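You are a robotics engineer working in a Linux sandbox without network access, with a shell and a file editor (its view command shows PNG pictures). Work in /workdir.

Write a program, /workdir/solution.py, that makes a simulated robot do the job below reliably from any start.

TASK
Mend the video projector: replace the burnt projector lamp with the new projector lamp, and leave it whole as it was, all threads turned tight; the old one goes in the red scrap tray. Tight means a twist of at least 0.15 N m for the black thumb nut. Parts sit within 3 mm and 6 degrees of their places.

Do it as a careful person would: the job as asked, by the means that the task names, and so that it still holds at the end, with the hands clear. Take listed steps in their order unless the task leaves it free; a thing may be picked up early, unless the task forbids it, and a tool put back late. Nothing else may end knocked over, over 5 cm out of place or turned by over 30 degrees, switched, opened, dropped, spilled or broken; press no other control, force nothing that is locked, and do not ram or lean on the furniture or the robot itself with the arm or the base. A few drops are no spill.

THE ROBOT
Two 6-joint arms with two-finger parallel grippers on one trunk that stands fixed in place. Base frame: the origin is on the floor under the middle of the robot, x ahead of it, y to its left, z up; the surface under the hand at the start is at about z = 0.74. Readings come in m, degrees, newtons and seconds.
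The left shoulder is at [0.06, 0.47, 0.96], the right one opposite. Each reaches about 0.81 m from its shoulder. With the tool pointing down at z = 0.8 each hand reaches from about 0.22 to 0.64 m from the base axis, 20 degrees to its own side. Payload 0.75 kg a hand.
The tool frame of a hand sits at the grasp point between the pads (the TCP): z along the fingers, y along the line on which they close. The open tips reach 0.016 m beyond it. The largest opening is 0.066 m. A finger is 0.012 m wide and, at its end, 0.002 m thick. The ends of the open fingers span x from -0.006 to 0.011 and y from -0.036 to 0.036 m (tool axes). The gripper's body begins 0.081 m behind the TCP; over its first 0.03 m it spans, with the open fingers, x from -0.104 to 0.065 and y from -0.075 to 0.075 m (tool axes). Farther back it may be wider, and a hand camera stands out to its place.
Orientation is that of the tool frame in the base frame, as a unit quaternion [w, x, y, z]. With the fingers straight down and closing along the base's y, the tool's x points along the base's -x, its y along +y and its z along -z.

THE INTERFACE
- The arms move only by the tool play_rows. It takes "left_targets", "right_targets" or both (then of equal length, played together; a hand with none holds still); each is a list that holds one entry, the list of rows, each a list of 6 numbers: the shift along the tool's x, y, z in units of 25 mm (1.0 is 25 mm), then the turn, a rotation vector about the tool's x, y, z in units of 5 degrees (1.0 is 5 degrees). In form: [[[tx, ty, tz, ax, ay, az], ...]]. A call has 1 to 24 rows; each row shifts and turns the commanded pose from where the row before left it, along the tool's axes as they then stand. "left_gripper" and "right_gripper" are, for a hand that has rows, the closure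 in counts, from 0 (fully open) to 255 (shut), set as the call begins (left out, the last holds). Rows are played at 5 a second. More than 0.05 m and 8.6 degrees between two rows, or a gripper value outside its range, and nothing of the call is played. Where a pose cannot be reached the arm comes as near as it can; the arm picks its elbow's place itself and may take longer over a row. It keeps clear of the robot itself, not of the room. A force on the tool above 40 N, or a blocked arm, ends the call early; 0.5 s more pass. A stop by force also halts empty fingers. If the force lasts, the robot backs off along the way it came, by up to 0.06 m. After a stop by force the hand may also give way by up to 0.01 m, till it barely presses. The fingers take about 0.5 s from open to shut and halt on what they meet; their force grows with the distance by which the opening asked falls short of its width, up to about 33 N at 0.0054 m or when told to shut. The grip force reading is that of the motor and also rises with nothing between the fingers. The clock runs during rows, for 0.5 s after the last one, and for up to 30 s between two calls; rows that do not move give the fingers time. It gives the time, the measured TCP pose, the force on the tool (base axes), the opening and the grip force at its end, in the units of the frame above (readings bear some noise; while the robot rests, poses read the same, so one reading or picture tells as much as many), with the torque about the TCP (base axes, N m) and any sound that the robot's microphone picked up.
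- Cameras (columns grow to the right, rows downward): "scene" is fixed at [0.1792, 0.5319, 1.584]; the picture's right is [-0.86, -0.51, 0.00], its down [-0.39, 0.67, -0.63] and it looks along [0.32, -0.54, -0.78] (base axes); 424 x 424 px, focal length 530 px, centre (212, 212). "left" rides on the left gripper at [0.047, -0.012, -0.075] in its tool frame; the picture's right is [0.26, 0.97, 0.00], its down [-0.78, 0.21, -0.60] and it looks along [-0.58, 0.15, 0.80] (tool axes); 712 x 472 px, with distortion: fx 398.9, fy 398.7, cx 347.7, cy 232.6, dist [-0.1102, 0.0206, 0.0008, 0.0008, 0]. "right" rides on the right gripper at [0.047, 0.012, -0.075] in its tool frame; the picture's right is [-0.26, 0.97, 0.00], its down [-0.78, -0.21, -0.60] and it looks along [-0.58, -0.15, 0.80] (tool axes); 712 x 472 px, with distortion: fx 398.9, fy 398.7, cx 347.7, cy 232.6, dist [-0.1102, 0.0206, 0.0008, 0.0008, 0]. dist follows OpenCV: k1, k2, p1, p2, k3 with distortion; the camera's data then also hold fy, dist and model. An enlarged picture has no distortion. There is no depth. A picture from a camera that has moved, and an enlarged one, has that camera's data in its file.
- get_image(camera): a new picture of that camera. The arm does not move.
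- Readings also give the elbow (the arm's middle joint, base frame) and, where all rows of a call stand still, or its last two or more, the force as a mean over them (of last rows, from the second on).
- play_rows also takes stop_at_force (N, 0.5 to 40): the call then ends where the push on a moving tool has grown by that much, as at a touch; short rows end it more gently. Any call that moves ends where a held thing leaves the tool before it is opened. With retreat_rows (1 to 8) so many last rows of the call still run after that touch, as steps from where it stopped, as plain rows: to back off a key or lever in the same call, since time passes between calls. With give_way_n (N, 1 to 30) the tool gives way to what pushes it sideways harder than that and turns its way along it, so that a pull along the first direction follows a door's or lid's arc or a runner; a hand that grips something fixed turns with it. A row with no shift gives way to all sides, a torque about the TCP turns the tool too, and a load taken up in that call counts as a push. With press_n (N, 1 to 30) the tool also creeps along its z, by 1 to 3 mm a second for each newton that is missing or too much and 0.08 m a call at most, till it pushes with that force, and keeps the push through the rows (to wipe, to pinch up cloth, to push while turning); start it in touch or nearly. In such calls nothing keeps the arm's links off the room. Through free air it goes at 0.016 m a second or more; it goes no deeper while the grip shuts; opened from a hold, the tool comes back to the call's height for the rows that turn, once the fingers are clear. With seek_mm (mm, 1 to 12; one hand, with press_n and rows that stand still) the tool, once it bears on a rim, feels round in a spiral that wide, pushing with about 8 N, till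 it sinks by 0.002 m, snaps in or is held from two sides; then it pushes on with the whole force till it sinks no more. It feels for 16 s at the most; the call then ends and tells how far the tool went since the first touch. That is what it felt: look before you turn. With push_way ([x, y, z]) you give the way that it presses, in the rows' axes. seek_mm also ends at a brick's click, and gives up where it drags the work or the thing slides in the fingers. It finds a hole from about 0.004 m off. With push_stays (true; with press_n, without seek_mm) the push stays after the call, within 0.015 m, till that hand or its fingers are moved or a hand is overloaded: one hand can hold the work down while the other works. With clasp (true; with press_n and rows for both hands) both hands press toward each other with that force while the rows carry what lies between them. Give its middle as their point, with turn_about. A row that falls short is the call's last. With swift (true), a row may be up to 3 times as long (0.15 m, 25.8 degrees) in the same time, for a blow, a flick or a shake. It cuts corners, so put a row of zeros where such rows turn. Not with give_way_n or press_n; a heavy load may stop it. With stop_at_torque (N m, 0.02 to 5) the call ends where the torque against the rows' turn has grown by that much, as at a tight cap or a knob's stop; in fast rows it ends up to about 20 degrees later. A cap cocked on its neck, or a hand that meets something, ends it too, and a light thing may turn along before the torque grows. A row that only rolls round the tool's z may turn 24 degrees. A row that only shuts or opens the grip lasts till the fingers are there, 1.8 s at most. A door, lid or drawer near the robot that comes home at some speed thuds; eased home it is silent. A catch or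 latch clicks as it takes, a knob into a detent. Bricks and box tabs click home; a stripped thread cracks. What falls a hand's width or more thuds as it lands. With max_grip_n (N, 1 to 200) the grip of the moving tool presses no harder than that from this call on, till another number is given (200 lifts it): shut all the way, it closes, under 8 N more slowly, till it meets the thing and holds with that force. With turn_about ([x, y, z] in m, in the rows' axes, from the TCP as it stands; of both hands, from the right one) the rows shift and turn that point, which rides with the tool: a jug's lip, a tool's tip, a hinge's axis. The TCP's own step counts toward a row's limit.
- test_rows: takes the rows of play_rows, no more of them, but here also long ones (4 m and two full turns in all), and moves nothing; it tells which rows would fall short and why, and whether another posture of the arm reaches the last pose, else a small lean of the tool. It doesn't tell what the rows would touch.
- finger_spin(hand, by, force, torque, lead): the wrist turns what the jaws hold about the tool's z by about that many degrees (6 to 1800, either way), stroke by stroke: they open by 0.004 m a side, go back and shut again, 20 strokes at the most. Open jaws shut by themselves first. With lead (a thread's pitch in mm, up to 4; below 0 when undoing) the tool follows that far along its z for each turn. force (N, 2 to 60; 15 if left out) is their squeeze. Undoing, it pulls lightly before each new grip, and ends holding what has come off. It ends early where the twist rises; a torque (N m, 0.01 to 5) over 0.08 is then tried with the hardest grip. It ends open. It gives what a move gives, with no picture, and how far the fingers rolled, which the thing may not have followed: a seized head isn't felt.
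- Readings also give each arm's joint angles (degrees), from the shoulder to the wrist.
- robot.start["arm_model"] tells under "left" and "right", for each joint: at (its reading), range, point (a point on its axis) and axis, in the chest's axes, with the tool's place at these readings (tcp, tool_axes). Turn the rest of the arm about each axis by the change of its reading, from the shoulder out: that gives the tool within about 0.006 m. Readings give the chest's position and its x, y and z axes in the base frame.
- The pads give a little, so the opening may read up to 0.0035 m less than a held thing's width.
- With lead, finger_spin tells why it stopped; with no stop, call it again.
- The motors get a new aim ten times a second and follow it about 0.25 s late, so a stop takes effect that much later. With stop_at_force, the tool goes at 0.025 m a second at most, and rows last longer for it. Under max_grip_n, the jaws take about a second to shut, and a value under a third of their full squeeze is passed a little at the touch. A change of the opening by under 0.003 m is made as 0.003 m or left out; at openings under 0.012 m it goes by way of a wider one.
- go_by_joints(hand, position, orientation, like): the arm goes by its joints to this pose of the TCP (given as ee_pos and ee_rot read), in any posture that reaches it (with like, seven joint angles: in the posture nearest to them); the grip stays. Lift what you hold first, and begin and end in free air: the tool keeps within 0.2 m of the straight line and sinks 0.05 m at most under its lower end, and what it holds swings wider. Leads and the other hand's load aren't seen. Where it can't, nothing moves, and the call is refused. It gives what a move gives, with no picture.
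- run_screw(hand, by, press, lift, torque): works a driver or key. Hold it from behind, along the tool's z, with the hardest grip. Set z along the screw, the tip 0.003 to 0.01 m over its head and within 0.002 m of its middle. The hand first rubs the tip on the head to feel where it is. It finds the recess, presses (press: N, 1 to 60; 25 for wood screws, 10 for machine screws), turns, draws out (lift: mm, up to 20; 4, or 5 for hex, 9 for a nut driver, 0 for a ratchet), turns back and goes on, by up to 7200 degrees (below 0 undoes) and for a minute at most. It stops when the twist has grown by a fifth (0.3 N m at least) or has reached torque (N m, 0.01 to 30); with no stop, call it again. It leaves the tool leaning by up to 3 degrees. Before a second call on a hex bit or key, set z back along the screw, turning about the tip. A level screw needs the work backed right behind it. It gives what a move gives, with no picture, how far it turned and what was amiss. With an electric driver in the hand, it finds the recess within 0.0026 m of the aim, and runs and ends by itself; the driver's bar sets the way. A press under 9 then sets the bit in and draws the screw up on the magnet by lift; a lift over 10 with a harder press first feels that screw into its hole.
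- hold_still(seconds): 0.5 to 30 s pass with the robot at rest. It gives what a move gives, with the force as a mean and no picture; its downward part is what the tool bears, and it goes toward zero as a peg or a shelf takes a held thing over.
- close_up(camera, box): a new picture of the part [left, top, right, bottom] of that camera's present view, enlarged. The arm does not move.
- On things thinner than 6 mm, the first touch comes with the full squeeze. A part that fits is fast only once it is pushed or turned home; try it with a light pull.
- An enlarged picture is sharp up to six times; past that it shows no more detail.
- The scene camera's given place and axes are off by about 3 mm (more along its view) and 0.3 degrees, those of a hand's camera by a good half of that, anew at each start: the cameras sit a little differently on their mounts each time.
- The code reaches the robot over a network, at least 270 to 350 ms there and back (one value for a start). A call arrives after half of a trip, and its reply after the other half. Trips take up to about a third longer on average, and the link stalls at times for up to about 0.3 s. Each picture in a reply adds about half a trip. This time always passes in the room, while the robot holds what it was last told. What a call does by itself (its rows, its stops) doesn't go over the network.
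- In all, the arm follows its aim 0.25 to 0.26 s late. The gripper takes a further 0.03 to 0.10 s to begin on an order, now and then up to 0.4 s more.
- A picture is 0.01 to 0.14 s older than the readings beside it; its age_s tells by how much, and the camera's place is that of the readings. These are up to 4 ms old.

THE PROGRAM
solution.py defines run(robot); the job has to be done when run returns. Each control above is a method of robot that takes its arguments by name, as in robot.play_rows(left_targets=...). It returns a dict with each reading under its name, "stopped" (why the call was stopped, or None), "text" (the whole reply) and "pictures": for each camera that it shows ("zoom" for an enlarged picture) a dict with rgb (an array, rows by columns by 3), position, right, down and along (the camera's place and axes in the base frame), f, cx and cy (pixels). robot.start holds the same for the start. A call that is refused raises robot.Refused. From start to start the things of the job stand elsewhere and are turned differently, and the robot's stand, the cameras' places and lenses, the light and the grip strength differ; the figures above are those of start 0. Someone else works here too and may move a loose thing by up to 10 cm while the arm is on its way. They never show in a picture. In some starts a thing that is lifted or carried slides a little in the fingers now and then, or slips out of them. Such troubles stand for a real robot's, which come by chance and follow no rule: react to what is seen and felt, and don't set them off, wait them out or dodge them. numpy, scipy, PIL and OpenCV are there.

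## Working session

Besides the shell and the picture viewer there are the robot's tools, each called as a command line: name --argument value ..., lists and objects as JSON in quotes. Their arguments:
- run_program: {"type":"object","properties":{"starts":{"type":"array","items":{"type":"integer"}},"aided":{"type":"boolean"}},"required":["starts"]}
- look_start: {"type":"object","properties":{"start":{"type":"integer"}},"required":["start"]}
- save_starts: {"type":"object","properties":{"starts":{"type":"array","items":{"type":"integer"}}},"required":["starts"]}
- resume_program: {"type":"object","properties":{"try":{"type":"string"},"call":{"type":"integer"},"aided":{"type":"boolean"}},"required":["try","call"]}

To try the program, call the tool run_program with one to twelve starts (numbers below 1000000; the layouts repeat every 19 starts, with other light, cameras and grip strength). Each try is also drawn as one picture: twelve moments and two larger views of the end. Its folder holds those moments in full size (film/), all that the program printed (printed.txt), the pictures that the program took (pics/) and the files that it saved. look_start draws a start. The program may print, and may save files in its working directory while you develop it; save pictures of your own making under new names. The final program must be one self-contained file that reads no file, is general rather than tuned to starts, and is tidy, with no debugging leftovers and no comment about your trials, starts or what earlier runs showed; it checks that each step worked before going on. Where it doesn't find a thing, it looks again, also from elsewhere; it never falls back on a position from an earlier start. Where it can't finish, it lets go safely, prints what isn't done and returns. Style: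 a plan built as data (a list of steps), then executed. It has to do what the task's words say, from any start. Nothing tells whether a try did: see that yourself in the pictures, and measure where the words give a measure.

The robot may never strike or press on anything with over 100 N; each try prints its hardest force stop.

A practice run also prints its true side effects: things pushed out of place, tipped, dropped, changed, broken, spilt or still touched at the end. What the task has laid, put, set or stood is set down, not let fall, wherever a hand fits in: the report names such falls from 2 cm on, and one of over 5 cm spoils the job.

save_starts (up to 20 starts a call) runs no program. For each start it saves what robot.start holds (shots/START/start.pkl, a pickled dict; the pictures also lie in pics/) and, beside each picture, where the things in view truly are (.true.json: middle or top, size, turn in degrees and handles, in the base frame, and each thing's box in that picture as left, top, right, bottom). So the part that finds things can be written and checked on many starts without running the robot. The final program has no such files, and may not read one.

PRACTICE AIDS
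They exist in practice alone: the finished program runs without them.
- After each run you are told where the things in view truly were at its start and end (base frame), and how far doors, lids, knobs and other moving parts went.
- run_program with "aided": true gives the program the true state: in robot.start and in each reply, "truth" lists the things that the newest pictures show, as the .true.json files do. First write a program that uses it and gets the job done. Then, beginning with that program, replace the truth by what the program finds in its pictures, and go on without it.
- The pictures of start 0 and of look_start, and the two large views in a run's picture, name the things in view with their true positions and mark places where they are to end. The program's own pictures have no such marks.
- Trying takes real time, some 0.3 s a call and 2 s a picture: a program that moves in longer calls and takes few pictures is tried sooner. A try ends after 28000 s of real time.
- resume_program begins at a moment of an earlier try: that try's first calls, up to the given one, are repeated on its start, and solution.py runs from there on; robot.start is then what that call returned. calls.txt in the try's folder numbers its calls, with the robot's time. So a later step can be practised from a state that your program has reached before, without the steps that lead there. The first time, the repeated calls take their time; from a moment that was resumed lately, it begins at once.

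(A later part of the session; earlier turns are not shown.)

```bash
cd /workdir && cat src/c_vision.py && cat tmp/mem.py
```

```text
# ---------------------------------------------------------------- pictures

def sample(image, pixels):
    pixels = pixels.astype(np.float32)
    return cv2.remap(image, pixels[..., 0], pixels[..., 1], cv2.INTER_LINEAR, borderMode=cv2.BORDER_REPLICATE)


def hides(planes, eye, points):
    """Which points a convex solid hides from the eye."""
    rate = (points - eye) @ planes[:, :3].T + 1e-12
    reach = -(planes[:, :3] @ eye + planes[:, 3]) / rate
    enters, leaves = np.where(rate < 0, reach, -np.inf).max(1), np.where(rate > 0, reach, np.inf).min(1)
    return (enters < leaves) & (enters < 1) & (leaves > 0)


def camera_of(picture):
    return pose(picture["position"], nearest_rotation([picture["right"], picture["down"], picture["along"]]))


def merit(fit):
    _, share, count = fit
    return share * count ** 0.3


class View:
    """A picture with its camera. Solids, given with their poses, hide what is looked for."""

    def __init__(self, picture, camera):
        self.image = cv2.GaussianBlur(picture["rgb"].astype(np.float32), (0, 0), 0.8) + 14
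        self.size = np.array(self.image.shape[1::-1])
        self.focal = np.array([picture["f"], picture.get("fy", picture["f"])])
        self.centre = np.array([picture["cx"], picture["cy"]])
        self.dist = np.array(picture.get("dist", np.zeros(5)), float)
        self.pose, self.eye = camera, camera[:3, 3]
        self.solids, self.maps = [], {}

    def pixels(self, points):
        local = (points - self.eye) @ self.pose[:3, :3]
        x, y = np.clip(local[..., :2] / np.maximum(local[..., 2:], 1e-3), -2, 2).T
        k1, k2, p1, p2, _ = self.dist
        r = x * x + y * y
        k = 1 + k1 * r + k2 * r * r
        bent = [x * k + 2 * p1 * x * y + p2 * (r + 2 * x * x), y * k + p1 * (r + 2 * y * y) + 2 * p2 * x * y]
        return np.array(bent).T * self.focal + self.centre

    def ray(self, pixel):
        flat = cv2.undistortPoints(((pixel - self.centre) / self.focal).reshape(1, 1, 2), np.eye(3), self.dist)
        return self.pose[:3, :3] @ np.append(flat, 1)

    def shows(self, points, solids, margin=-4):
        pixels = self.pixels(points)
        shown = ((pixels > -margin) & (pixels < self.size + margin)).all(1)
        for place, solid in solids:
            back = inverse(place)
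            shown &= ~hides(solid, apply(back, self.eye), apply(back, points))
        return shown

    def lacks_red(self, shape, T):
        points = apply(T, shape.red)
        pixels = self.pixels(points)[self.shows(points, self.solids)]
        return len(pixels) < 3 or np.median(np.log(sample(self.image, pixels[None])) @ CUES[RED]) < 0.3

    def edges(self, shape, T, margin=-4):
        """The samples of a shape at T that should show: points, pixels, inward normals and cues."""
        E = shape.edges.copy()
        sight = apply(inverse(T), self.eye) - E[:, :3]
        across = unit(np.cross(E[:, 3:6], sight))
        E[:, :3] -= across * np.sign((across * E[:, 6:9]).sum(1, keepdims=True)) * E[:, 16:]
        E = E[(sight * E[:, 9:12]).sum(1) * (sight * E[:, 12:15]).sum(1) < 0]
        E = E[self.shows(apply(T, E[:, :3]), [(T, own) for own in shape.solids] + self.solids * (margin < 0), margin)]
        points = apply(T, E[:, :3])
        pixels = self.pixels(points)
        along, inward = (self.pixels(points + 1e-4 * E[:, i:i + 3] @ T[:3, :3].T) - pixels for i in (3, 6))
        normals = unit(along[:, ::-1] * [-1, 1])
        normals *= np.where((normals * inward).sum(1) < 0, -1, 1)[:, None]
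        return E[:, :3], pixels, normals, E[:, 15].astype(int)

    def evidence(self, cue, sector, stride, pad):
        """How much each pixel looks like an edge of one cue and direction."""
        if cue not in self.maps:
            level = cv2.GaussianBlur(np.log(self.image) @ CUES[cue], (0, 0), 0.5 * stride)
            self.maps[cue] = [cv2.Sobel(level, cv2.CV_32F, dx, 1 - dx)[::stride, ::stride] / 8 for dx in (1, 0)]
        if (cue, sector, pad) not in self.maps:
            gx, gy = self.maps[cue]
            strength = np.hypot(gx, gy) + 1e-6
            match = (gx * np.cos(sector * np.pi / 12) + gy * np.sin(sector * np.pi / 12)) / strength
            match = np.abs(match) if cue == EITHER else np.maximum(match, 0)
            match = (match ** 6 * strength ** 2 / (strength ** 2 + 0.025 ** 2)).astype(np.float32)
            self.maps[cue, sector, pad] = np.pad(cv2.GaussianBlur(match, (0, 0), 0.8), pad)
        return self.maps[cue, sector, pad]

    def slide(self, shape, T, radius):
        """Best place of a shape within some pixels of where T shows it: its score and its pose."""
        stride = 2 if self.size[0] > 500 else 1
        _, pixels, normals, cues = self.edges(shape, T, radius / 2)
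        if len(pixels) < 12:
            return 0, T
        pick = slice(None, None, len(pixels) // 130 + 1)
        sectors = np.round(np.arctan2(normals[:, 1], normals[:, 0]) * 12 / np.pi).astype(int) % 24
        r = int(radius / stride)
        total = np.zeros((2 * r + 1, 2 * r + 1), np.float32)
        for (u, v), cue, sector in zip(np.round(pixels[pick] / stride).astype(int) + r + 2, cues[pick], sectors[pick]):
            total += self.evidence(cue, sector, stride, 2 * r + 2)[v:v + 2 * r + 1, u:u + 2 * r + 1]
        shift = (np.array(np.unravel_index(total.argmax(), total.shape))[::-1] - r) * stride
        depth = (apply(T, shape.middle) - self.eye) @ self.pose[:3, 2]
        moved = (self.ray(pixels.mean(0) + shift) - self.ray(pixels.mean(0))) * depth
        return total.max() / len(pixels[pick]) * np.sqrt(len(pixels)), pose(moved) @ T

    def measure(self, pixels, normals, cues, reach):
        """How far along each normal the nearest edge lies, within a reach in pixels, and whether there is one."""
        steps = np.arange(-reach - 1, reach + 1.1, 0.5)
        profile = sample(self.image, pixels[:, None] + steps[:, None] * normals[:, None])
        slope = ((profile[:, 2:] - profile[:, :-2]) / profile.mean(1)[:, None] * CUES[cues][:, None]).sum(2)
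        slope = np.where(cues[:, None] == EITHER, np.abs(slope), slope)
        crests = slope[:, 1:-1] * (slope[:, 1:-1] >= np.maximum(slope[:, :-2], slope[:, 2:]))
        peak = (crests / (1 + (steps[2:-2] / reach) ** 2)).argmax(1) + 1
        before, best, after = (slope[np.arange(len(peak)), peak + i] for i in (-1, 0, 1))
        bend = np.minimum(before - 2 * best + after, -1e-9)
        offset = steps[peak + 1] + np.clip(0.25 * (before - after) / bend, -0.5, 0.5)
        return offset, (best > 0.03) & (best >= before) & (best >= after)

    def fit(self, shape, T, expected, pivot, spread):
        """Pull the edges of a shape at T onto those in the picture.

        The pose may differ from the expected one by a spread (mm, degrees) about the axes of a pivot, or else its own.
        Gives the pose, and the share and the number of samples that lie on an edge.
        """
        pivot = expected @ pose(shape.middle) if pivot is None else pivot
        stiffness = np.diag(1 / np.r_[np.array(spread[:3]) * MM, np.radians(spread[3:])] ** 2)
        back = inverse(pivot) @ expected
        state = untwist(inverse(pivot) @ T @ inverse(back))
        for reach in (10, 7, 5, 4, 3, 2, 2):
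            points, pixels, normals, cues = self.edges(shape, pivot @ twist(state) @ back)
            if len(points) < 12:
                return T, 0, 0
            offset, found = self.measure(pixels, normals, cues, reach)
            J = np.array([((self.pixels(apply(pivot @ twist(state + 1e-5 * axis) @ back, points)) - pixels)
                           * normals).sum(1) / 1e-5 for axis in np.eye(6)]).T
            change = np.zeros(6)
            for _ in range(6):
                weight = 0.5 * found / (1 + ((offset - J @ change) / (0.2 * reach + 0.1)) ** 2)
                change = np.linalg.solve(J.T @ (J * weight[:, None]) + stiffness, J.T @ (weight * offset) - stiffness @ state)
            state = state + change
        T = twist(untwist(pivot @ twist(state) @ back))
        allowed = np.maximum(1.2, 0.45 * MM * self.focal[0] / np.linalg.norm(apply(T, points) - self.eye, axis=1))
        good = found & (np.abs(offset - J @ change) < allowed) & (not (len(shape.red) and self.lacks_red(shape, T)))
        return T, good.mean(), good.sum()

    def find(self, shape, expected, pivot, spread, radius, swing, roam=0, allowed=lambda T: True):
        """Search round the expected pose: by pixels, by degrees of heading and by metres over the table."""
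        middle = apply(expected, shape.middle)
        swing = min(swing, shape.period / 2)
        yaws = np.linspace(-swing, swing, 2 * int(np.ceil(swing / (3 if swing < 20 else 6))) + 1)
        tile = np.linalg.norm(middle - self.eye) * 1.2 * radius / self.focal[0]
        offsets = np.arange(-int(roam / tile + 0.5), int(roam / tile + 0.5) + 1) * tile
        heights = (0,) if roam or spread[2] < 3 else (-7 * MM, 0, 7 * MM)
        guesses = [self.slide(shape, pose((x, y, z)) @ expected @ turn("z", yaw), radius)
                   for x in offsets for y in offsets for z in heights for yaw in yaws]
        fits = []
        for _, T in sorted(guesses, key=lambda guess: -guess[0]):
            way = apply(T, shape.middle) - self.eye
            level = pose(way * (middle[2] - self.eye[2] - way[2]) / way[2]) @ T
            if len(fits) < 4 and allowed(level):
                start = self.slide(shape, level, 12)[1] if roam else T
                fits.append(self.fit(shape, start, level if roam else expected, pivot, spread))
        return max(fits, key=merit, default=(expected, 0, 0))
exec(open('dv4.py').read())
import resource,time
rss=lambda: resource.getrusage(resource.RUSAGE_SELF).ru_maxrss//1024
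print('base',rss())
j,a=mk('runs/029_start318',2); print('job',rss())
t=time.process_time(); print(j.sight(a,j.cover,roam=0.13),'roam',rss(),time.process_time()-t)
j,a=mk('runs/029_start318',8)
t=time.process_time(); print(j.locate(a,j.cover),'locate',rss(),time.process_time()-t)
pic=ld('runs/029_start318/v001.pkl')['pic']; ahead=pose((0.45,0,CASE_TOP)); whole=Shape([PROJECTOR.edges, COVER.edges], solids=COVER.solids)
t=time.process_time()
views=[View(p,camera_of(p)) for p in (pic,pic)]
r=[v.find(whole, ahead, ahead, (100, 100, 1, 0.3, 0.3, 30), 40, 36, 0.2) for v in views]; print(r[0][0][:3,3],r[0][1:],'scene',rss(),time.process_time()-t)
```

```bash
cd /workdir && cat src/d_arm.py
```

```text
# ---------------------------------------------------------------- arms

JOINTS = [0, 1, 3, 4, 5, 6]
FRICTION = np.radians([0.2, 0.55, 0.35, 0.1, 0.1, 0.3])
WEIGHTLESS = np.array([1, 0, 0, 0, 0, 1], bool)
LEVER = np.array([1, 1, 1, 0.3, 0.3, 0.3])
STRAIGHT = np.radians(30)
WRIST_LIMIT = 163
TOUCH = 5
TCP = np.zeros(3)


class Arm:
    """One arm. Its poses are true ones: the readings, put right by what its camera has shown.

    The joints rest short of their aim, so each aim leads the wanted angle by the joint's friction
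    and by what the readings have shown to be missing.
    """

    def __init__(self, bot, side):
        self.bot, self.side = bot, side
        start = bot.robot.start
        model = start["arm_model"][side]
        chest = pose(start["chest position"], nearest_rotation(start["chest axes"]))
        self.zero = np.radians(model["at"])[JOINTS]
        self.limits = np.radians(model["range"])[JOINTS]
        self.points = apply(chest, model["point"])[JOINTS]
        self.axes = unit(np.array(model["axis"]) @ chest[:3, :3].T)[JOINTS]
        self.tool = chest @ pose(model["tcp"], nearest_rotation(model["tool_axes"]))
        self.roll_sign = np.sign(self.axes[5] @ self.tool[:3, 2])
        self.sent, self.q = self.reading(), self.joints()
        self.home = pose((0.33, np.sign(self.points[0][1]) * 0.42, 1.02)) @ DOWN
        self.error, self.lead, self.sense = np.zeros((3, 6))
        self.sighted, self.aligned, self.load = None, False, None
        self.mount, self.calibrated = inverse(self.reading()) @ camera_of(start["pictures"][side]), False
        self.calibrate(start["pictures"][side])

    def calibrate(self, picture):
        """Find the camera's true place on the hand from how it sees the open fingers."""
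        shape, view = jaws(self.get("grip_width"), np.sign(self.mount[1, 3])), View(picture, self.mount)
        seen, share, _ = view.find(shape, np.eye(4), self.mount, (3, 3, 5, 0.2, 0.2, 0.2), 36, 0)
        if share > 0.6:
            self.mount, self.calibrated = inverse(seen) @ self.mount, True

    # ------------------------------------------------------------ kinematics

    def forward(self, q):
        """Tool pose as read, and its Jacobian."""
        T, axes, points = np.eye(4), [], []
        for axis, point, angle in zip(self.axes, self.points, q - self.zero):
            axes.append(T[:3, :3] @ axis)
            points.append(apply(T, point))
            R = cv2.Rodrigues(axis * angle)[0]
            T = T @ pose(point - R @ point, R)
        T = T @ self.tool
        return T, np.vstack([np.cross(axes, T[:3, 3] - np.array(points)).T, np.array(axes).T])

    def solve(self, T, q, straight=STRAIGHT):
        """Joint angles near q for the read pose T; the tool leans where the elbow would get too straight."""
        q, weights = q.copy(), LEVER ** 2.7
        for _ in range(50):
            now, J = self.forward(q)
            J, miss = J * weights[:, None], gap(now, T) * weights
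            step = np.linalg.solve(J.T @ J + 1e-9 * np.eye(6), J.T @ miss)
            if q[2] + step[2] < straight:
                bend = max(straight - q[2], -0.3)
                step = np.insert(np.linalg.lstsq(np.delete(J, 2, 1), miss - J[:, 2] * bend, rcond=None)[0], 2, bend)
            q += step / max(1, np.abs(step).max() / 0.3)
            if np.abs(step).max() < 1e-5:
                break
        return q

    def get(self, name):
        return self.bot.state[f"{self.side}_{name}"]

    def reading(self):
        return pose(self.get("ee_pos"), Rotation.from_quat(np.roll(self.get("ee_rot"), -1)).as_matrix())

    def joints(self):
        return self.solve(self.reading(), np.radians(self.get("joint angles"))[JOINTS], 0.1)

    def outward(self, T):
        """The turn from straight ahead to the direction in which a pose lies from the shoulder."""
        x, y = T[:2, 3] - self.points[0][:2]
        return turn("z", np.degrees(np.arctan2(y, x)))

    def distance(self, T):
        return np.linalg.norm(T[:2, 3] - self.points[0][:2])

    def corrected(self, T, way=1):
        """The true pose for a read one, or the other way round. The error swings with the arm."""
        return nudged(T, way * (self.error.reshape(2, 3) @ self.outward(T)[:3, :3].T).ravel())

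    def believe(self, T):
        """Take T as the tool's true pose."""
        self.error = (gap(self.reading(), T).reshape(2, 3) @ self.outward(self.reading())[:3, :3]).ravel()

    def at(self):
        return self.corrected(self.reading())

    def goal(self):
        return self.corrected(self.forward(self.q)[0])

    def past(self, T, point):
        """How far a point that rides with the tool is past the place that it has with the tool at T."""
        return apply(self.at(), point) - apply(T, point)

    def joints_for(self, T, near):
        return self.solve(self.corrected(T, -1), near)

    def roll_for(self, T):
        return (yaw_of(self.outward(T)) - yaw_of(T) + 180) % 360 - 180

    def strain(self, T):
        """Degrees by which the pose T takes the joints past their comfortable range."""
        roll = self.roll_for(T)
        T = T @ turn("z", -roll)
        q = self.joints_for(T, self.joints_for(pose(T[:3, 3]) @ self.outward(T) @ DOWN, self.zero))
        miss = np.linalg.norm(gap(self.corrected(self.forward(q)[0]), T) * LEVER)
        room = np.degrees(np.minimum(q - self.limits[:, 0], self.limits[:, 1] - q)[:5].min())
        return max(38 - np.degrees(q[2]) + 0.6 * miss / MM, 8 - room, abs(roll) - WRIST_LIMIT + 8, 0)

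    def wrist(self):
        """Roll of the wrist about the tool's z, in degrees."""
        return np.degrees(self.q[5]) * self.roll_sign

    def twist(self):
        """Torque with which the wrist turns clockwise, its own friction included."""
        return -np.dot(self.get("moment"), self.reading()[:3, 2])

    # ------------------------------------------------------------ motion

    def send(self, aims, closure=None, **options):
        """Play commanded poses as rows; gives the reason of a stop, or None."""
        if closure is not None:
            options[f"{self.side}_gripper"] = int(closure)
        rows = []
        for aim in aims:
            step = untwist(inverse(self.sent) @ aim)
            limit = 23.95 if np.abs(step[:5]).max() < 1e-7 else 8.5
            count = int(max(np.linalg.norm(step[:3]) / 0.049, np.degrees(np.linalg.norm(step[3:])) / limit)) + 1
            for i in range(count):
                shift = twist(step * i / count)[:3, :3].T @ step[:3]
                rows.append(np.round(np.r_[shift / 0.025, np.degrees(step[3:]) / 5] / count, 6).tolist())
            self.sent = aim
        for first in range(0, len(rows), 24):
            reply = self.bot.call("play_rows", **{f"{self.side}_targets": [rows[first:first + 24]]}, **options)
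            if "now the measured" in reply["text"]:
                self.sent = self.reading()
            if reply["stopped"]:
                self.q, self.sense = self.joints(), np.zeros(6)
                return reply["stopped"]
        return None

    def aim(self):
        return self.forward(self.q + self.lead + FRICTION * self.sense)[0]

    def route(self, T, step):
        """Joint angles along a straight line to T, turning the way round that the wrist allows."""
        start = self.goal()
        shift = T[:3, 3] - start[:3, 3]
        short = (yaw_of(T) - yaw_of(start) + 180) % 360 - 180
        for swing in (short, short - 360 * np.sign(short)):
            rest = gap(start, turn("z", -swing) @ T)[3:]
            angle = np.hypot(swing, np.degrees(np.linalg.norm(rest)))
            count = int(np.ceil(max(np.linalg.norm(shift) / step, angle / 7, 1)))
            path = [self.q]
            for t in np.arange(1, count + 1) / count:
                R = (turn("z", swing * t) @ nudged(start, np.r_[0, 0, 0, rest * t]))[:3, :3]
                path.append(self.joints_for(pose(start[:3, 3] + shift * t, R), path[-1]))
            if abs(np.degrees(path[-1][5])) < WRIST_LIMIT + 14:
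                break
        return path[1:]

    def move(self, T, step=0.03, closure=None):
        """Move through free air."""
        path, aims = self.route(T, step), []
        moving = np.ptp([self.q] + path, axis=0) > np.radians(0.3)
        self.lead = np.where(moving & WEIGHTLESS, 0, self.lead)
        for q in path:
            self.q, self.sense = q, np.where(moving, np.sign(q - self.q), self.sense)
            aims.append(self.aim())
        stopped = self.send(aims + aims[-1:], closure)
        if stopped:
            raise Trouble(f"the {self.side} arm was {stopped}")

    def take_stock(self):
        """Go on from where the joints truly are, with the same aim."""
        q = self.joints()
        self.q, self.lead = q, np.clip(self.q + self.lead - q, -0.15, 0.15)

    def steer(self, T, point=None):
        """One step from where the tool truly is toward T. Given a point that rides with the tool, the wrist alone
        brings it over its place, and the heavy joints only see to the height."""
        self.take_stock()
        now, q = self.at(), self.q
        miss = gap(now, T)
        wanted = self.solve(nudged(self.reading(), miss if point is None else miss * np.eye(6)[2]), q, min(q[2], STRAIGHT))
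        if point is not None:
            J = self.forward(q)[1]
            J[:3] += np.cross(J[3:].T, now[:3, :3] @ point).T
            wanted[3:] += np.linalg.solve(J[[0, 1, 5], 3:], np.r_[-self.past(T, point)[:2], miss[5]])
        self.sense = np.where(np.abs(wanted - q) > np.radians(0.1), np.sign(wanted - q), self.sense)
        aims = []
        for t in np.linspace(0, 0.87, int(np.linalg.norm(miss[:3]) / (3 * MM)) + 2)[1:]:
            self.q = q + t * (wanted - q)
            aims.append(self.aim())
        return self.send(aims + aims[-1:])

    def lift_to(self, height):
        """Go straight up to at least this height."""
        for _ in range(5):
            short = height - self.at()[2, 3]
            if short < 0:
                return
            self.take_stock()
            self.move(up(short + 6 * MM) @ self.at(), 0.01)
        raise Trouble(f"the {self.side} hand doesn't come up")

    def settle(self, T, within, point=TCP):
        """Move to T in free air, and correct until a point that rides with the tool is over its place."""
        if np.linalg.norm(gap(self.at(), T) * LEVER) > 12 * MM:
            self.move(T, 0.008)
        for attempt in range(8):
            miss, turned = -self.past(T, point), np.degrees(gap(self.at(), T)[3:])
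            aside, level = np.linalg.norm(miss[:2]), abs(miss[2]) < 3.5 * MM
            rough = attempt < 3 and (aside > 4 * MM or np.linalg.norm(turned[:2]) > 1.5)
            if level and not rough and aside < within and abs(turned[2]) < within / MM:
                return True
            if self.steer(up(-miss[2] * level) @ T, None if rough else point):
                break
        return False

    def sink(self, T, point=TCP, guided=0.0, beyond=0.0):
        """Lower the tool step by step to T, or beyond, until it bears on something. A point is kept over its place
        while it is higher than where something guides it. Gives the height over T at which it came to rest."""
        limit, lead, height = np.inf, self.lead, np.inf
        for _ in range(30):
            before, height = height, self.at()[2, 3] - T[2, 3]
            push = self.get("force")[2] - limit
            rubbing = 5 * MM < height < min(guided, before - 0.7 * MM) and push < 1.5 * TOUCH
            if push > 0 and not rubbing:
                self.q, self.lead = self.joints(), lead
                break
            if height < 1.2 * MM - beyond:
                break
            self.take_stock()
            lead = lead if push > 0 else self.lead
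            to_go = height - guided if height > guided - 3 * MM else height
            step = min(max(0.7 * to_go * (push < 0), 3.2 * MM), 16 * MM, height + beyond + 0.7 * MM)
            if self.steer(up(height - step) @ T, point) if height > guided else self.steer(up(-step) @ self.at()):
                self.lead = lead
                break
            limit = min(limit, np.clip(self.get("force")[2], 1.5, 7) + TOUCH)
        return self.at()[2, 3] - T[2, 3]

    def feel_in(self):
        """Bearing on a rim, feel round in a spiral till the load sinks."""
        self.send([self.sent] * 2, press_n=5, seek_mm=3, push_way=(-self.sent[2, :3]).tolist())

    def roll(self, end):
        """Turn the wrist alone to an angle."""
        self.sense = np.r_[np.zeros(5), self.sense[5]]
        start, degrees = self.aim(), end - self.wrist()
        turns = np.linspace(0, degrees, int(abs(degrees) / 23.9) + 2)[1:]
        self.q = self.q + np.r_[np.zeros(5), np.radians(degrees) * self.roll_sign]
        self.send([start] + [start @ turn("z", angle) for angle in turns])

    def fingers(self, closure, rows=4, **options):
        return self.send([self.aim()] * rows, closure, **options)
```

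```bash
cd /workdir && cat src/e_things.py src/f_job.py src/g_run.py
```

```text
# ---------------------------------------------------------------- things

BOARD, CASE_TOP = 0.752, 0.830
CLEAR_HEIGHT = CASE_TOP + 56 * MM
FINGERTIP = 17 * MM
HOVER, LOW = 45 * MM, 16 * MM
PITCH, THREAD = 1 * MM, 6 * MM
TIGHT = 0.15
HARDEST, SLIPPING = 200, 25
MOST_LEAN, SPARE = 21, 10
WIDEST = 66 * MM


def at_mm(x, y, z=0):
    return pose(np.array([x, y, z]) * MM)


def passing(width):
    """How far the fingers open to pass a thing of some width."""
    return np.clip(width + 13 * MM, 38 * MM, WIDEST)


def closure(opening):
    return 255 * (1 - opening / WIDEST)


class Thing:
    """A thing of the job. It rides on a base (another thing, a hand or None for the room).

    boxes: the room that it takes (x range, y range, top); grip: the tool's pose on it; handle: the x and y size of
    what the fingers take; seat: its place in the projector; perch: where it rests before it is screwed down;
    entry: the height over the perch from which it is guided; spots: where each hand likes to lay it aside.
    """

    def __init__(self, name, shape, boxes, grip=None, handle=(0, 0), seat=np.eye(4), entry=0, spots=None):
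        self.name, self.shape, self.boxes, self.grip, self.seat, self.spots = name, shape, boxes, grip, seat, spots
        self.handle, self.entry, self.round = np.array(handle) * MM, entry * MM, shape.period == 0
        self.perch = up(THREAD * self.round) @ seat
        self.base, self.local, self.astray, self.width = None, None, False, 0.0

    def span(self, grip):
        """The width between the fingers in a grip."""
        return self.handle[np.abs(grip[:2, 1]).argmax()]

    @property
    def closure(self):
        return closure(passing(self.width))

    def at(self):
        return self.local if self.base is None else self.base.at() @ self.local

    def put(self, base, T):
        self.base, self.local, self.astray = base, T if base is None else inverse(base.at()) @ T, False

    def mislay(self):
        """Take it to have come to rest anyhow, somewhere under its last place."""
        self.base, self.local, self.astray = None, self.at(), True

    def sole(self, T):
        x0, x1, y0, y1, _ = self.boxes[0]
        return apply(T, np.array(list(product(np.linspace(x0, x1, 7), np.linspace(y0, y1, 7), [0]))) * MM)

    def top(self):
        return self.at()[2, 3] + self.boxes[0][4] * MM

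    def depth(self, points):
        """How far the deepest of some points lies within it, in mm; negative where they keep clear."""
        x, y, z = apply(inverse(self.at()), points).T / MM
        return max(np.min([x - x0, x1 - x, y - y0, y1 - y, top - z], axis=0).max() for x0, x1, y0, y1, top in self.boxes)


def make_things():
    lamp = dict(boxes=[(-35, 35, -29, 29, 67)], grip=at_mm(-22.7, 0, 71) @ DOWN @ turn("z", 90), handle=(11.5, 31),
                seat=at_mm(0, 0, -52), entry=52, spots={"right": (-165, 0), "left": (-165, 100)})
    nut = dict(shape=NUT, boxes=[(-13, 13, -13, 13, 14)], grip=at_mm(0, 0, 20) @ DOWN, handle=(25, 25), entry=6,
               spots={"right": (-180, -165), "left": (-180, 165)})
    things = [
        Thing("projector", PROJECTOR, [(-95, 94, -84, 194, 0), (-111, -90, 110, 180, 0),
                                       *((-6, 6, y - 6, y + 6, STUD_TOP) for y in (-STUD, STUD))]),
        Thing("tray", TRAY, [(-62, 62, -62, 62, 4), (-62, -56, -62, 62, 28), (56, 62, -62, 62, 28),
                             (-62, 62, -62, -56, 28), (-62, 62, 56, 62, 28)]),
        Thing("old lamp", OLD_LAMP, **lamp),
        Thing("new lamp", NEW_LAMP, **lamp),
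        Thing("bar", BAR, [(-10, 10, -64, 64, 18)], at_mm(0, 0, 26) @ DOWN, handle=(13.8, 39.6),
              seat=at_mm(0, 0), entry=STUD_TOP, spots={"right": (-165, -30), "left": (-165, 30)}),
        Thing("cover", COVER, [(-48, 48, -72, 72, 21), (-28, 28, -6, 6, 36)], at_mm(0, 0, 40.5) @ DOWN, handle=(56, 12),
              seat=at_mm(0, 0), entry=STUD_TOP - 18, spots={"right": (-90, -180), "left": (-150, 285)}),
        Thing("right nut", seat=at_mm(0, -STUD, 21), **nut),
        Thing("left nut", seat=at_mm(0, STUD, 21), **nut)]
    return {thing.name: thing for thing in things}


# ---------------------------------------------------------------- the job

class Job:
    def __init__(self, robot):
        self.robot, self.state = robot, dict(robot.start)
        self.arms = [Arm(self, "right"), Arm(self, "left")]
        self.things = make_things()
        self.projector, self.cover, self.tray = (self.things[name] for name in ("projector", "cover", "tray"))
        self.board, self.picture, self.blocked = None, None, []

    def call(self, name, **arguments):
        reply = getattr(self.robot, name)(**arguments)
        self.state.update(reply)
        return reply

    # ------------------------------------------------------------ seeing

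    def shoot(self, camera):
        self.picture = self.call("get_image", camera=camera)["pictures"][camera]
        for arm in self.arms:
            if arm.side == camera and not arm.calibrated and arm.get("grip_width") > WIDEST - 3 * MM:
                arm.calibrate(self.picture)

    def view(self, arm, thing):
        """The last picture, with all that may hide a thing in it."""
        view = View(self.picture, arm.at() @ arm.mount)
        view.solids = [(arm.at(), finger) for finger in fingers(arm.get("grip_width"))]
        for other in self.things.values():
            if other is not thing and other.local is not None:
                view.solids += [(other.at(), solid) for solid in other.shape.solids]
        return view

    def sight(self, arm, thing, roam=0.0):
        """Find a standing thing in the last picture. Its height and level tell the hand's error, the rest its place;
        the projector's place is the mark that both hands go by."""
        if thing.astray:
            return self.sight_stray(arm, thing, roam)
        hand, expected, view = arm.at(), thing.at(), self.view(arm, thing)
        pivot = pose(hand[:3, 3])
        way = 0.45 if arm.sighted is None else min(0.45, np.linalg.norm(gap(arm.sighted, hand) * LEVER ** 2))
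        aside, height = 3 + 40 * way, 0.6 + 1.5 * way if arm.aligned else 5
        tilt = 0.02 if thing.round else 0.3 + way if arm.aligned else 5
        near = view.find(thing.shape, expected, pivot, (aside, aside, height, tilt, tilt, 1 + 20 * way), 16, 0)
        far = view.find(thing.shape, expected, pivot, (50, 50, 5, tilt, tilt, 30), 80, 180 if roam else 9, roam,
                        lambda T: thing.grip is None or thing.base is not None or self.hang(thing, T) < 10)
        sure = 2.4 if len(thing.shape.red) else 3
        seen, share, count = best = far if merit(far) > max(sure, 1.15 * merit(near)) else near
        fix = pivot @ twist(np.r_[0, 0, 0, np.cross(seen[:3, 2], Z)]) @ inverse(pivot)
        too_low = expected[2, 3] - (fix @ seen)[2, 3]
        if share < 0.6 or count < 12 or abs(too_low) > 12 * MM or roam and merit(best) < sure:
            return False
        fix = up(too_low) @ fix
        if self.projector in (thing, thing.base) and np.linalg.norm(gap(expected, fix @ seen) * LEVER ** 1.5) < 35 * MM:
            fix, arm.aligned = expected @ inverse(seen), True
        arm.believe(fix @ hand)
        arm.sighted = None if roam else arm.at()
        seen = pose((fix @ seen)[:3, 3]) @ turn("z", yaw_of(fix @ seen))
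        if thing.base is None:
            thing.local = seen
        else:
            thing.base.local = seen @ inverse(thing.local)
        return True

    def sight_stray(self, arm, thing, roam):
        """Find in the last picture a thing that may lie at any height and slant."""
        last, view, spread = thing.at(), self.view(arm, thing), (50, 50, 15, 15, 15, 30)
        fits = [view.find(thing.shape, last, None, spread, 24, 0),
                view.find(thing.shape.marks, self.projector.at() @ thing.perch, None, (5, 5, 3, 2, 2, 5), 24, 0)]
        for height in np.arange(BOARD, CASE_TOP + 50 * MM, 19.5 * MM):
            T = pose((*last[:2, 3], height)) @ turn("z", yaw_of(last))
            fits.append(view.find(thing.shape, T, None, spread, 80, 180, roam or 0.01, lambda T: self.hang(thing, T) < 10))
        scores = [(fit[1] > 0.7) * merit(fit) - 0.005 * self.hang(thing, fit[0]) ** 2 for fit in fits]
        if max(scores) < (3.8 if thing is self.cover else 2.7):
            return False
        seen = fits[np.argmax(scores)][0]
        thing.local = pose(apply(seen, thing.shape.middle) - thing.shape.middle) if thing.round else seen
        return True

    def sight_load(self, arm, first=False):
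        """Find in the last picture how the held thing sits in the fingers, or later whether it has slid or tipped."""
        thing, T, view = arm.load, arm.load.at(), self.view(arm, arm.load)
        shape, pivot = thing.shape if first else thing.shape.marks, arm.at() @ up(10 * MM)
        stayed = view.fit(shape, T, T, pivot, (0.01,) * 6)
        slid = view.find(shape, T, pivot, (4, 0.3, 4, 0.7, 0.3 if thing.round else 3, 1), 44, 0)
        tipped = [view.fit(shape, pivot @ turn("y", tip) @ inverse(pivot) @ T, T, pivot, (1, 0.3, 1, 0.7, 10, 1))
                  for tip in (-12, -6, 0, 6, 12) if thing.round and not first]
        seen, share, count = best = max([slid] + tipped, key=merit)
        if share > 0.6 and count > 15 and (first or merit(best) > 1.15 * merit(stayed)):
            thing.put(arm, seen)

    def offset(self, arm, thing):
        """How a thing in the projector stands off its perch in the last picture; None if it isn't there."""
        T, spread = thing.at(), (0.5, 0.5, 4, 0.1, 0.1, 1) if thing.round else (2, 2, 3, 1, 1, 3)
        seen, share, count = self.view(arm, thing).find(thing.shape.marks, T, T, spread, 24, 0)
        return gap(self.projector.at() @ thing.perch, seen) if share > 0.6 and count > 15 else None

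    def landmark(self, thing):
        """What to look at for a thing's place."""
        if self.projector not in (thing, thing.base):
            return thing
        return self.cover if self.cover.base is self.projector else self.projector

    def locate(self, arm, thing):
        """Find a thing in the last picture by its landmark."""
        landmark = self.landmark(thing)
        found = self.sight(arm, landmark)
        return landmark.base is self.projector and self.allow_for_play(arm) or found

    def allow_for_play(self, arm):
        """The cover has play on the studs. Where the case shows well beside it, go by the case and note the cover's place."""
        expected, hand = self.projector.at(), arm.at()
        case, share, count = self.view(arm, self.projector).fit(PROJECTOR, expected, expected, hand, (1, 1, 0.6, 0.3, 0.3, 0.5))
        T = case @ self.cover.local
        cover, agreement, _ = self.view(arm, self.cover).fit(COVER.marks, T, T, T, (1, 1, 0.001, 0.001, 0.001, 1))
        if count < 30 or share < 0.75 or agreement < 0.8 or np.abs(gap(case, cover)[:2]).max() > 1.7 * MM:
            return False
        arm.believe(expected @ inverse(case) @ hand)
        self.cover.local = inverse(case) @ cover
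        return True

    def look(self, arm, thing):
        """Take a picture of a thing; gives how far it is from where the hand took it to be, or None if it isn't seen."""
        before = apply(inverse(arm.at()), thing.at()[:3, 3])
        self.shoot(arm.side)
        if not self.locate(arm, thing):
            return None
        return np.linalg.norm(apply(arm.at(), before) - thing.at()[:3, 3])

    def lookout(self, arm, thing, back=0.08, swing=0):
        """A pose high up, short of a thing and to one side, from which a hand sees the thing and all round it."""
        outward = pose(arm.points[0] * [1, 1, 0]) @ arm.outward(thing.at()) @ turn("z", swing)
        return outward @ pose((np.clip(arm.distance(thing.at()) - back, 0.24, 0.48), 0, 1.0)) @ DOWN

    def search(self, arm, thing):
        """Look for a thing from several places; a loose one that isn't found may have fallen."""
        for back, swing in ((0.08, 0), (0.1, 18), (0.1, -18), (0.18, 0), (0.0, 0)):
            self.travel(arm, self.lookout(arm, thing, back, swing))
            self.shoot(arm.side)
            if self.sight(arm, thing, roam=0.13):
                return
        if thing.base is None and thing.grip is not None:
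            thing.mislay()
        raise Trouble(f"the {thing.name} is not to be seen")

    def hang(self, thing, T):
        """How many mm a thing at some pose would hang in the air; endless where it would be inside something."""
        if self.over_seat(thing, T):
            return 0
        if T[2, 3] < BOARD - 22 * MM or self.crowding(thing, [T[:3, 3] + Z * 8 * MM]) > 0:
            return np.inf
        sole = thing.sole(T)
        return max(min((sole[:, 2].min() - BOARD) / MM, -self.crowding(thing, sole)), 0)

    def over_seat(self, thing, T):
        x, y, z = gap(self.projector.at() @ thing.seat, T)[:3]
        return np.hypot(x, y) < 20 * MM and z > -10 * MM

    # ------------------------------------------------------------ planning

    def facing(self, arm, thing, T):
        """A round thing's pose turned away from the shoulder; any other as it is."""
        return pose(T[:3, 3]) @ arm.outward(T) if thing.round else T

    def crowding(self, thing, points):
        """How far some points go into the other things that stand about, in mm; negative where they keep clear."""
        return max(other.depth(points) for other in self.things.values()
                   if other is not thing and other.local is not None and other.base not in self.arms)

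    def cramped(self, arm, thing, grip, place):
        """By how many mm the hand lacks room at a thing outside its seat; negative where there is some to spare."""
        if self.over_seat(thing, place):
            return -SPARE
        return self.crowding(thing, apply(self.facing(arm, thing, place) @ grip, underside(passing(thing.span(grip))))) + 7

    def reaches(self, arm, thing, grip, place, ease=0):
        """Whether an arm can hold a thing at a place and above it."""
        T = self.facing(arm, thing, place) @ grip
        stages = ((max(HOVER, thing.entry + 10 * MM), 2), (max(CLEAR_HEIGHT - place[2, 3], 0), 20), (0, 0.1))
        return all(arm.strain(up(lift) @ T) <= slack + ease for lift, slack in stages)

    def carries_to(self, arm, place):
        return self.reaches(arm, arm.load, inverse(arm.load.local), place, 12)

    def choose_grip(self, thing, places, most=MOST_LEAN, squeeze=0):
        """The hand and the grip, leaning as little as may be, that serve at all the places; None if there is none."""
        options = []
        for arm, flip, lean in product(self.arms, range(0, 360, 45 if thing.round else 90), range(-most, most + 1, 3)):
            distance = max(arm.distance(place) for place in places)
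            grip = up(abs(lean) * 0.08 * MM) @ thing.grip @ turn("z", flip) @ up(10 * MM) @ turn("y", lean) @ up(-10 * MM)
            if distance < 0.72 and thing.span(grip) < WIDEST - 20 * MM:
< truncated lines 285-329 >
...2, 3] if arm.load else FINGERTIP)
            arm.lift_to(safe - 3 * MM)
            if T[2, 3] < safe:
                arm.move(up(safe - T[2, 3]) @ T)
        arm.move(T, 0.025)
        self.check_load(arm)

    def gone(self, arm):
        return arm.load and arm.get("grip_width") < arm.load.width - 5 * MM

    def check_load(self, arm):
        if self.gone(arm):
            raise Trouble(f"the {arm.load.name} has left the fingers")

    def hover(self, arm, thing, target):
        """Go to a pose, given as a function, that depends on a thing's place, and look until the two agree."""
        for _ in range(5):
            self.travel(arm, target())
            if self.look(arm, thing) is None:
                self.search(arm, self.landmark(thing))
            elif np.linalg.norm(gap(arm.goal(), target()) * LEVER) < 12 * MM:
                return
        raise Trouble(f"the {thing.name} can't be made out from above")

    def approach(self, thing, choose):
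        """Bring an open hand over a thing, wherever it has got to; gives the hand and its grip."""
        for _ in range(6):
            choice = choose()
            if choice is None:
                self.search(min(self.arms, key=lambda arm: arm.distance(thing.at())), self.landmark(thing))
                choice = choose()
            if choice is None:
                raise Trouble(f"the {thing.name} is out of reach")
            arm, grip = choice
            thing.width = thing.span(grip)
            self.travel(arm, up(HOVER) @ self.facing(arm, thing, thing.at()) @ grip)
            change = self.look(arm, thing)
            if change is None:
                self.search(arm, self.landmark(thing))
            elif change < 10 * MM:
                return arm, grip
        raise Trouble(f"the {thing.name} can't be made out from above")

    def look_again(self, arm, thing):
        """Make sure, from just above it, that a thing has stayed where it was."""
        change = self.look(arm, thing)
        if change is None or change > 8 * MM:
            raise Trouble(f"the {thing.name} isn't where it was")

    def straddle(self, arm, thing, T):
        """Lower the fingers on either side of a thing."""
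        arm.settle(up(LOW) @ T, 3 * MM, Z * 10 * MM)
        if arm.sink(T, Z * 10 * MM) > 3.5 * MM:
            raise Trouble(f"the fingers don't get down at the {thing.name}")

    def rise(self, arm):
        arm.lift_to(arm.at()[2, 3] + HOVER - 3 * MM)
        arm.fingers(0, 2)

    def pick(self, thing, choose):
        arm, grip = self.approach(thing, choose)
        arm.move(up(LOW + 3 * MM) @ self.facing(arm, thing, thing.at()) @ grip, 0.008, thing.closure)
        self.look_again(arm, thing)
        T = self.facing(arm, thing, thing.at())
        self.straddle(arm, thing, T @ grip)
        arm.fingers(255, 6, max_grip_n=HARDEST)
        if not -5 * MM < arm.get("grip_width") - thing.width < 3 * MM:
            thing.mislay()
            raise Trouble(f"the fingers have missed the {thing.name}")
        lift = 10 * MM + thing.entry * self.over_seat(thing, T)
        off = untwist(inverse(arm.at()) @ T @ grip) * [1, 0, 1, 0, 1, 0]
        arm.load = thing
        thing.put(arm, arm.at() @ twist(off) @ inverse(grip))
        arm.lift_to(arm.at()[2, 3] + lift)
        self.check_load(arm)
        self.shoot(arm.side)
        self.sight_load(arm, first=True)

    def holding(self, arm, T):
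        """The hand's pose that brings its load to T."""
        return self.facing(arm, arm.load, T) @ inverse(arm.load.local)

    def let_go(self, arm, base, T):
        """Open the hand, lift it and look at what it has left."""
        thing, arm.load = arm.load, None
        arm.fingers(thing.closure)
        thing.put(base, T)
        self.rise(arm)
        if self.look(arm, thing) is None:
            self.search(arm, self.landmark(thing))

    def set_down(self, arm, T, rim=0.0):
        """Set the load down on a level surface, over a rim of some height."""
        thing = arm.load
        self.travel(arm, up(rim + 25 * MM) @ self.holding(arm, T))
        self.shoot(arm.side)
        self.sight_load(arm)
        arm.settle(up(rim + 20 * MM) @ self.holding(arm, T), 4 * MM)
        height = arm.sink(self.holding(arm, T), beyond=10 * MM)
        self.check_load(arm)
        if height > 9 * MM:
            self.blocked.append(T)
            raise Trouble(f"something is under the {thing.name}")
        self.let_go(arm, None, T)

    def insert(self, arm):
        """Lower the load into its place in the projector. Where it catches, try again round about, allowing for the
        hand's drift, and feel for the way in. What won't go in is laid aside, to be gripped anew."""
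        thing, drift = arm.load, np.zeros(3)
        poise = max(thing.entry + 9 * MM, 40 * MM - thing.perch[2, 3])

        def target(height):
            return up(height) @ self.holding(arm, self.projector.at() @ thing.perch)

        self.hover(arm, self.projector, lambda: target(CLEAR_HEIGHT - CASE_TOP - thing.perch[2, 3]))
        self.sight_load(arm)
        for attempt in range(10):
            arm.settle(target(poise), 2.5 * MM)
            self.check_load(arm)
            self.shoot(arm.side)
            self.sight_load(arm)
            self.locate(arm, self.projector)
            shift = pose(turn("z", 137.5 * attempt)[:3, 0] * 0.9 * MM * np.sqrt(max(attempt - 1, 0)) - drift)
            point = apply(thing.local, Z * (STUD_TOP * MM - thing.entry) * (thing is self.cover))
            snug = ((1.5 if thing.round else 4) + 0.15 * attempt) * MM
            arm.settle(shift @ target(thing.entry + 7 * MM), 0.7 * MM, point)
            height = arm.sink(shift @ target(0), point, thing.entry, 6 * MM)
            drift += 0.5 * (arm.past(shift @ target(height), point) - drift)
            self.check_load(arm)
            if attempt > 1 and height > snug:
                arm.feel_in()
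                self.check_load(arm)
            x, y, z = arm.past(target(0), point)
            if np.hypot(x, y) < 4.5 * MM and -4 * MM < z < snug:
                return self.let_go(arm, self.projector, self.projector.at() @ thing.perch)
            arm.lift_to(target(poise - 4 * MM)[2, 3])
        self.lay_aside(thing)
        raise Trouble(f"the {thing.name} doesn't go into its place")

    def bring(self, thing, goal):
        """Take a thing in a grip that serves at its goal too, by way of the board if one hand can't well do both."""
        best = self.choose_grip(thing, [goal])
        most = max(12, round(tilt_of(best[1])) + 3) if best else MOST_LEAN
        for _ in range(3):
            if thing.base not in self.arms:
                self.pick(thing, lambda: self.choose_grip(thing, [thing.at(), goal], most) or self.any_grip(thing))
            arm = thing.base
            if self.carries_to(arm, goal):
                return arm
            self.set_down(arm, self.free_spot(arm, lambda T: self.choose_grip(thing, [T, goal], most)))
        raise Trouble(f"no hand gets the {thing.name} to its place")

    # ------------------------------------------------------------ threads

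    def take_nut(self, arm, nut, grip, wound, force):
        """Grip a nut on its stud, with the wrist wound up to an angle; gives the nut's rise."""
        def target():
            T = self.facing(arm, nut, nut.at()) @ grip
            return T @ turn("z", np.degrees(untwist(inverse(T) @ arm.goal())[5]))

        arm.move(up(LOW + 2 * MM) @ target(), 0.008, nut.closure)
        arm.lift_to(target()[2, 3] + LOW / 2)
        arm.roll(wound)
        self.look_again(arm, nut)
        off = self.offset(arm, nut)
        if off is not None:
            nut.local = up(off[2]) @ nut.perch
        elif nut.local[2, 3] > nut.perch[2, 3] - 0.5 * MM:
            nut.mislay()
            raise Trouble(f"the {nut.name} has come off its stud")
        self.straddle(arm, nut, target())
        arm.fingers(255, 3, max_grip_n=force)
        return nut.local[2, 3] - nut.seat[2, 3]

    def stroke(self, arm, nut, end):
        """Turn a gripped nut to an angle of the wrist; gives the rise that this makes, none if the fingers slip off."""
        start = arm.wrist()
        arm.roll(end)
        more = (start - arm.wrist()) / 360 * PITCH * (arm.get("grip_width") > nut.width - 4.5 * MM)
        nut.local = up(np.clip(nut.local[2, 3] - nut.seat[2, 3] + more, 0, THREAD)) @ nut.seat
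        return more

    # ------------------------------------------------------------ steps

    def survey(self):
        """The scene camera, before and after the arms are parked, tells where to look for the projector.
        Each hand's camera then has to find it, and beside it the new lamp or the tray."""
        right, left = self.arms
        for arm in self.arms:
            arm.move(arm.home, closure=0)
        self.shoot("scene")
        ahead = pose((0.45, 0, CASE_TOP))
        whole = Shape([PROJECTOR.edges, COVER.edges], solids=COVER.solids)
        views = [View(picture, camera_of(picture)) for picture in (self.robot.start["pictures"]["scene"], self.picture)]
        T, share, _ = max((view.find(whole, ahead, ahead, (100, 100, 1, 0.3, 0.3, 30), 40, 36, 0.2) for view in views), key=merit)
        self.projector.put(None, pose((*T[:2, 3], CASE_TOP)) @ turn("z", yaw_of(T)) if share > 0.5 else ahead)
        for name in ("old lamp", "bar", "cover", "right nut", "left nut"):
            self.things[name].base, self.things[name].local = self.projector, self.things[name].seat
        for arm, thing, side in ((left, self.things["new lamp"], 280), (right, self.tray, -190)):
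            self.search(arm, self.cover)
            self.board = up(BOARD - CASE_TOP) @ self.projector.at()
            thing.put(None, self.board @ at_mm(30, side))
            self.search(arm, thing)

    def undo(self, nut):
        """Unscrew a nut, watching it rise, till it rests loose on its stud."""
        if nut.base is not self.projector:
            return
        arm, grip = self.approach(nut, lambda: self.any_grip(nut))
        undone = nut.local[2, 3] - nut.seat[2, 3]
        for _ in range(14):
            rise = self.take_nut(arm, nut, grip, WRIST_LIMIT, HARDEST)
            if rise < THREAD / 2:
                undone = min(undone, rise + 0.7 * MM)
            undone += self.stroke(arm, nut, -WRIST_LIMIT)
            arm.fingers(nut.closure, 2)
            if undone > THREAD + 0.9 * MM:
                return self.rise(arm)
        raise Trouble(f"the {nut.name} doesn't come loose")

    def lay_aside(self, thing):
        if thing.base not in self.arms:
            self.pick(thing, lambda: self.any_grip(thing))
        self.set_down(thing.base, self.free_spot(thing.base))

    def scrap(self, thing):
        def goal():
            square = (yaw_of(self.tray.at()) - yaw_of(self.board) + 45) % 90 - 45
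            return pose(self.tray.at()[:3, 3] + Z * 4 * MM, (self.board @ turn("z", square))[:3, :3])

        arm = self.bring(thing, goal())
        self.hover(arm, self.tray, lambda: up(CLEAR_HEIGHT - BOARD) @ self.holding(arm, goal()))
        self.set_down(arm, goal(), rim=24 * MM)
        if not self.sight(arm, self.tray):
            self.search(arm, self.tray)
        if np.abs(apply(inverse(self.tray.at()), thing.at()[:3, 3])[:2]).max() > 30 * MM:
            raise Trouble(f"the {thing.name} isn't in the tray")

    def fit(self, thing):
        arm = self.bring(thing, self.projector.at() @ thing.perch)
        self.insert(arm)
        off = self.offset(arm, thing)
        if off is None or np.abs(off[:3]).max() > 3 * MM:
            thing.mislay()
            raise Trouble(f"the {thing.name} doesn't sit right")

    def tighten(self, nut):
        """Screw a nut down, at last by short strokes, till it has twice withstood well over the tight twist.
        The grip is light, so that it slips before the thread comes to harm, unless that proves too weak."""
        if nut.base is not self.projector:
            self.fit(nut)
        arm, grip = self.approach(nut, lambda: self.any_grip(nut))
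        twists, withstood = [], []
        for force in [SLIPPING] * 10 + [HARDEST] * 6:
            down = self.take_nut(arm, nut, grip, -WRIST_LIMIT, force) < 1.6 * MM
            for end in np.linspace(-WRIST_LIMIT, WRIST_LIMIT, 19 if down else 2)[1:]:
                if len(withstood) == 2 or not self.stroke(arm, nut, end):
                    break
                twists.append(arm.twist())
                beyond_friction = twists[-1] - min(np.median(twists), 0.8 * TIGHT)
                if down and beyond_friction > 1.2 * TIGHT:
                    withstood.append(beyond_friction)
            arm.fingers(nut.closure, 2)
            if len(withstood) == 2:
                print(f"The {nut.name} is tight, with a twist of {max(withstood):.2f} N m.")
                return self.rise(arm)
        raise Trouble(f"the {nut.name} doesn't get tight")

    def withdraw(self):
        for arm in self.arms:
            self.go_over(arm, arm.home)

    # ------------------------------------------------------------ mishaps

    def back_off(self):
        """Note what has left the fingers, and free the empty hands."""
        for arm in self.arms:
            if self.gone(arm):
                arm.load.mislay()
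                arm.load = None
            if not arm.load and arm.get("grip_width") < WIDEST - 3 * MM:
                arm.fingers(closure(passing(arm.get("grip_width"))))
                self.rise(arm)

    def attempt(self, action, *arguments, tries=6):
        """Do something, and again after a mishap; tells whether it got done."""
        for count in range(tries):
            try:
                if count:
                    self.back_off()
                action(*arguments)
                return True
            except (Trouble, self.robot.Refused) as trouble:
                print(f"Trouble: {trouble}.")
        return False

    def give_up(self):
        self.attempt(self.back_off, tries=1)
        for arm in self.arms:
            if arm.load:
                self.attempt(self.lay_aside, arm.load, tries=2)
        self.attempt(self.withdraw, tries=2)


PLAN = [
    ("survey",),
    ("undo", "right nut"), ("lay_aside", "right nut"),
    ("undo", "left nut"), ("lay_aside", "left nut"),
    ("lay_aside", "cover"),
    ("lay_aside", "bar"),
    ("scrap", "old lamp"),
    ("fit", "new lamp"),
    ("fit", "bar"),
    ("fit", "cover"),
    ("fit", "right nut"), ("tighten", "right nut"),
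    ("fit", "left nut"), ("tighten", "left nut"),
    ("withdraw",),
]


def run(robot):
    job = Job(robot)
    for number, (action, *names) in enumerate(PLAN):
        if not job.attempt(getattr(job, action), *(job.things[name] for name in names)):
            job.give_up()
            print("Not done:", "; ".join(" ".join(step).replace("_", " ") for step in PLAN[number:]))
            return
    print("The lamp is replaced and the projector is whole again.")
```

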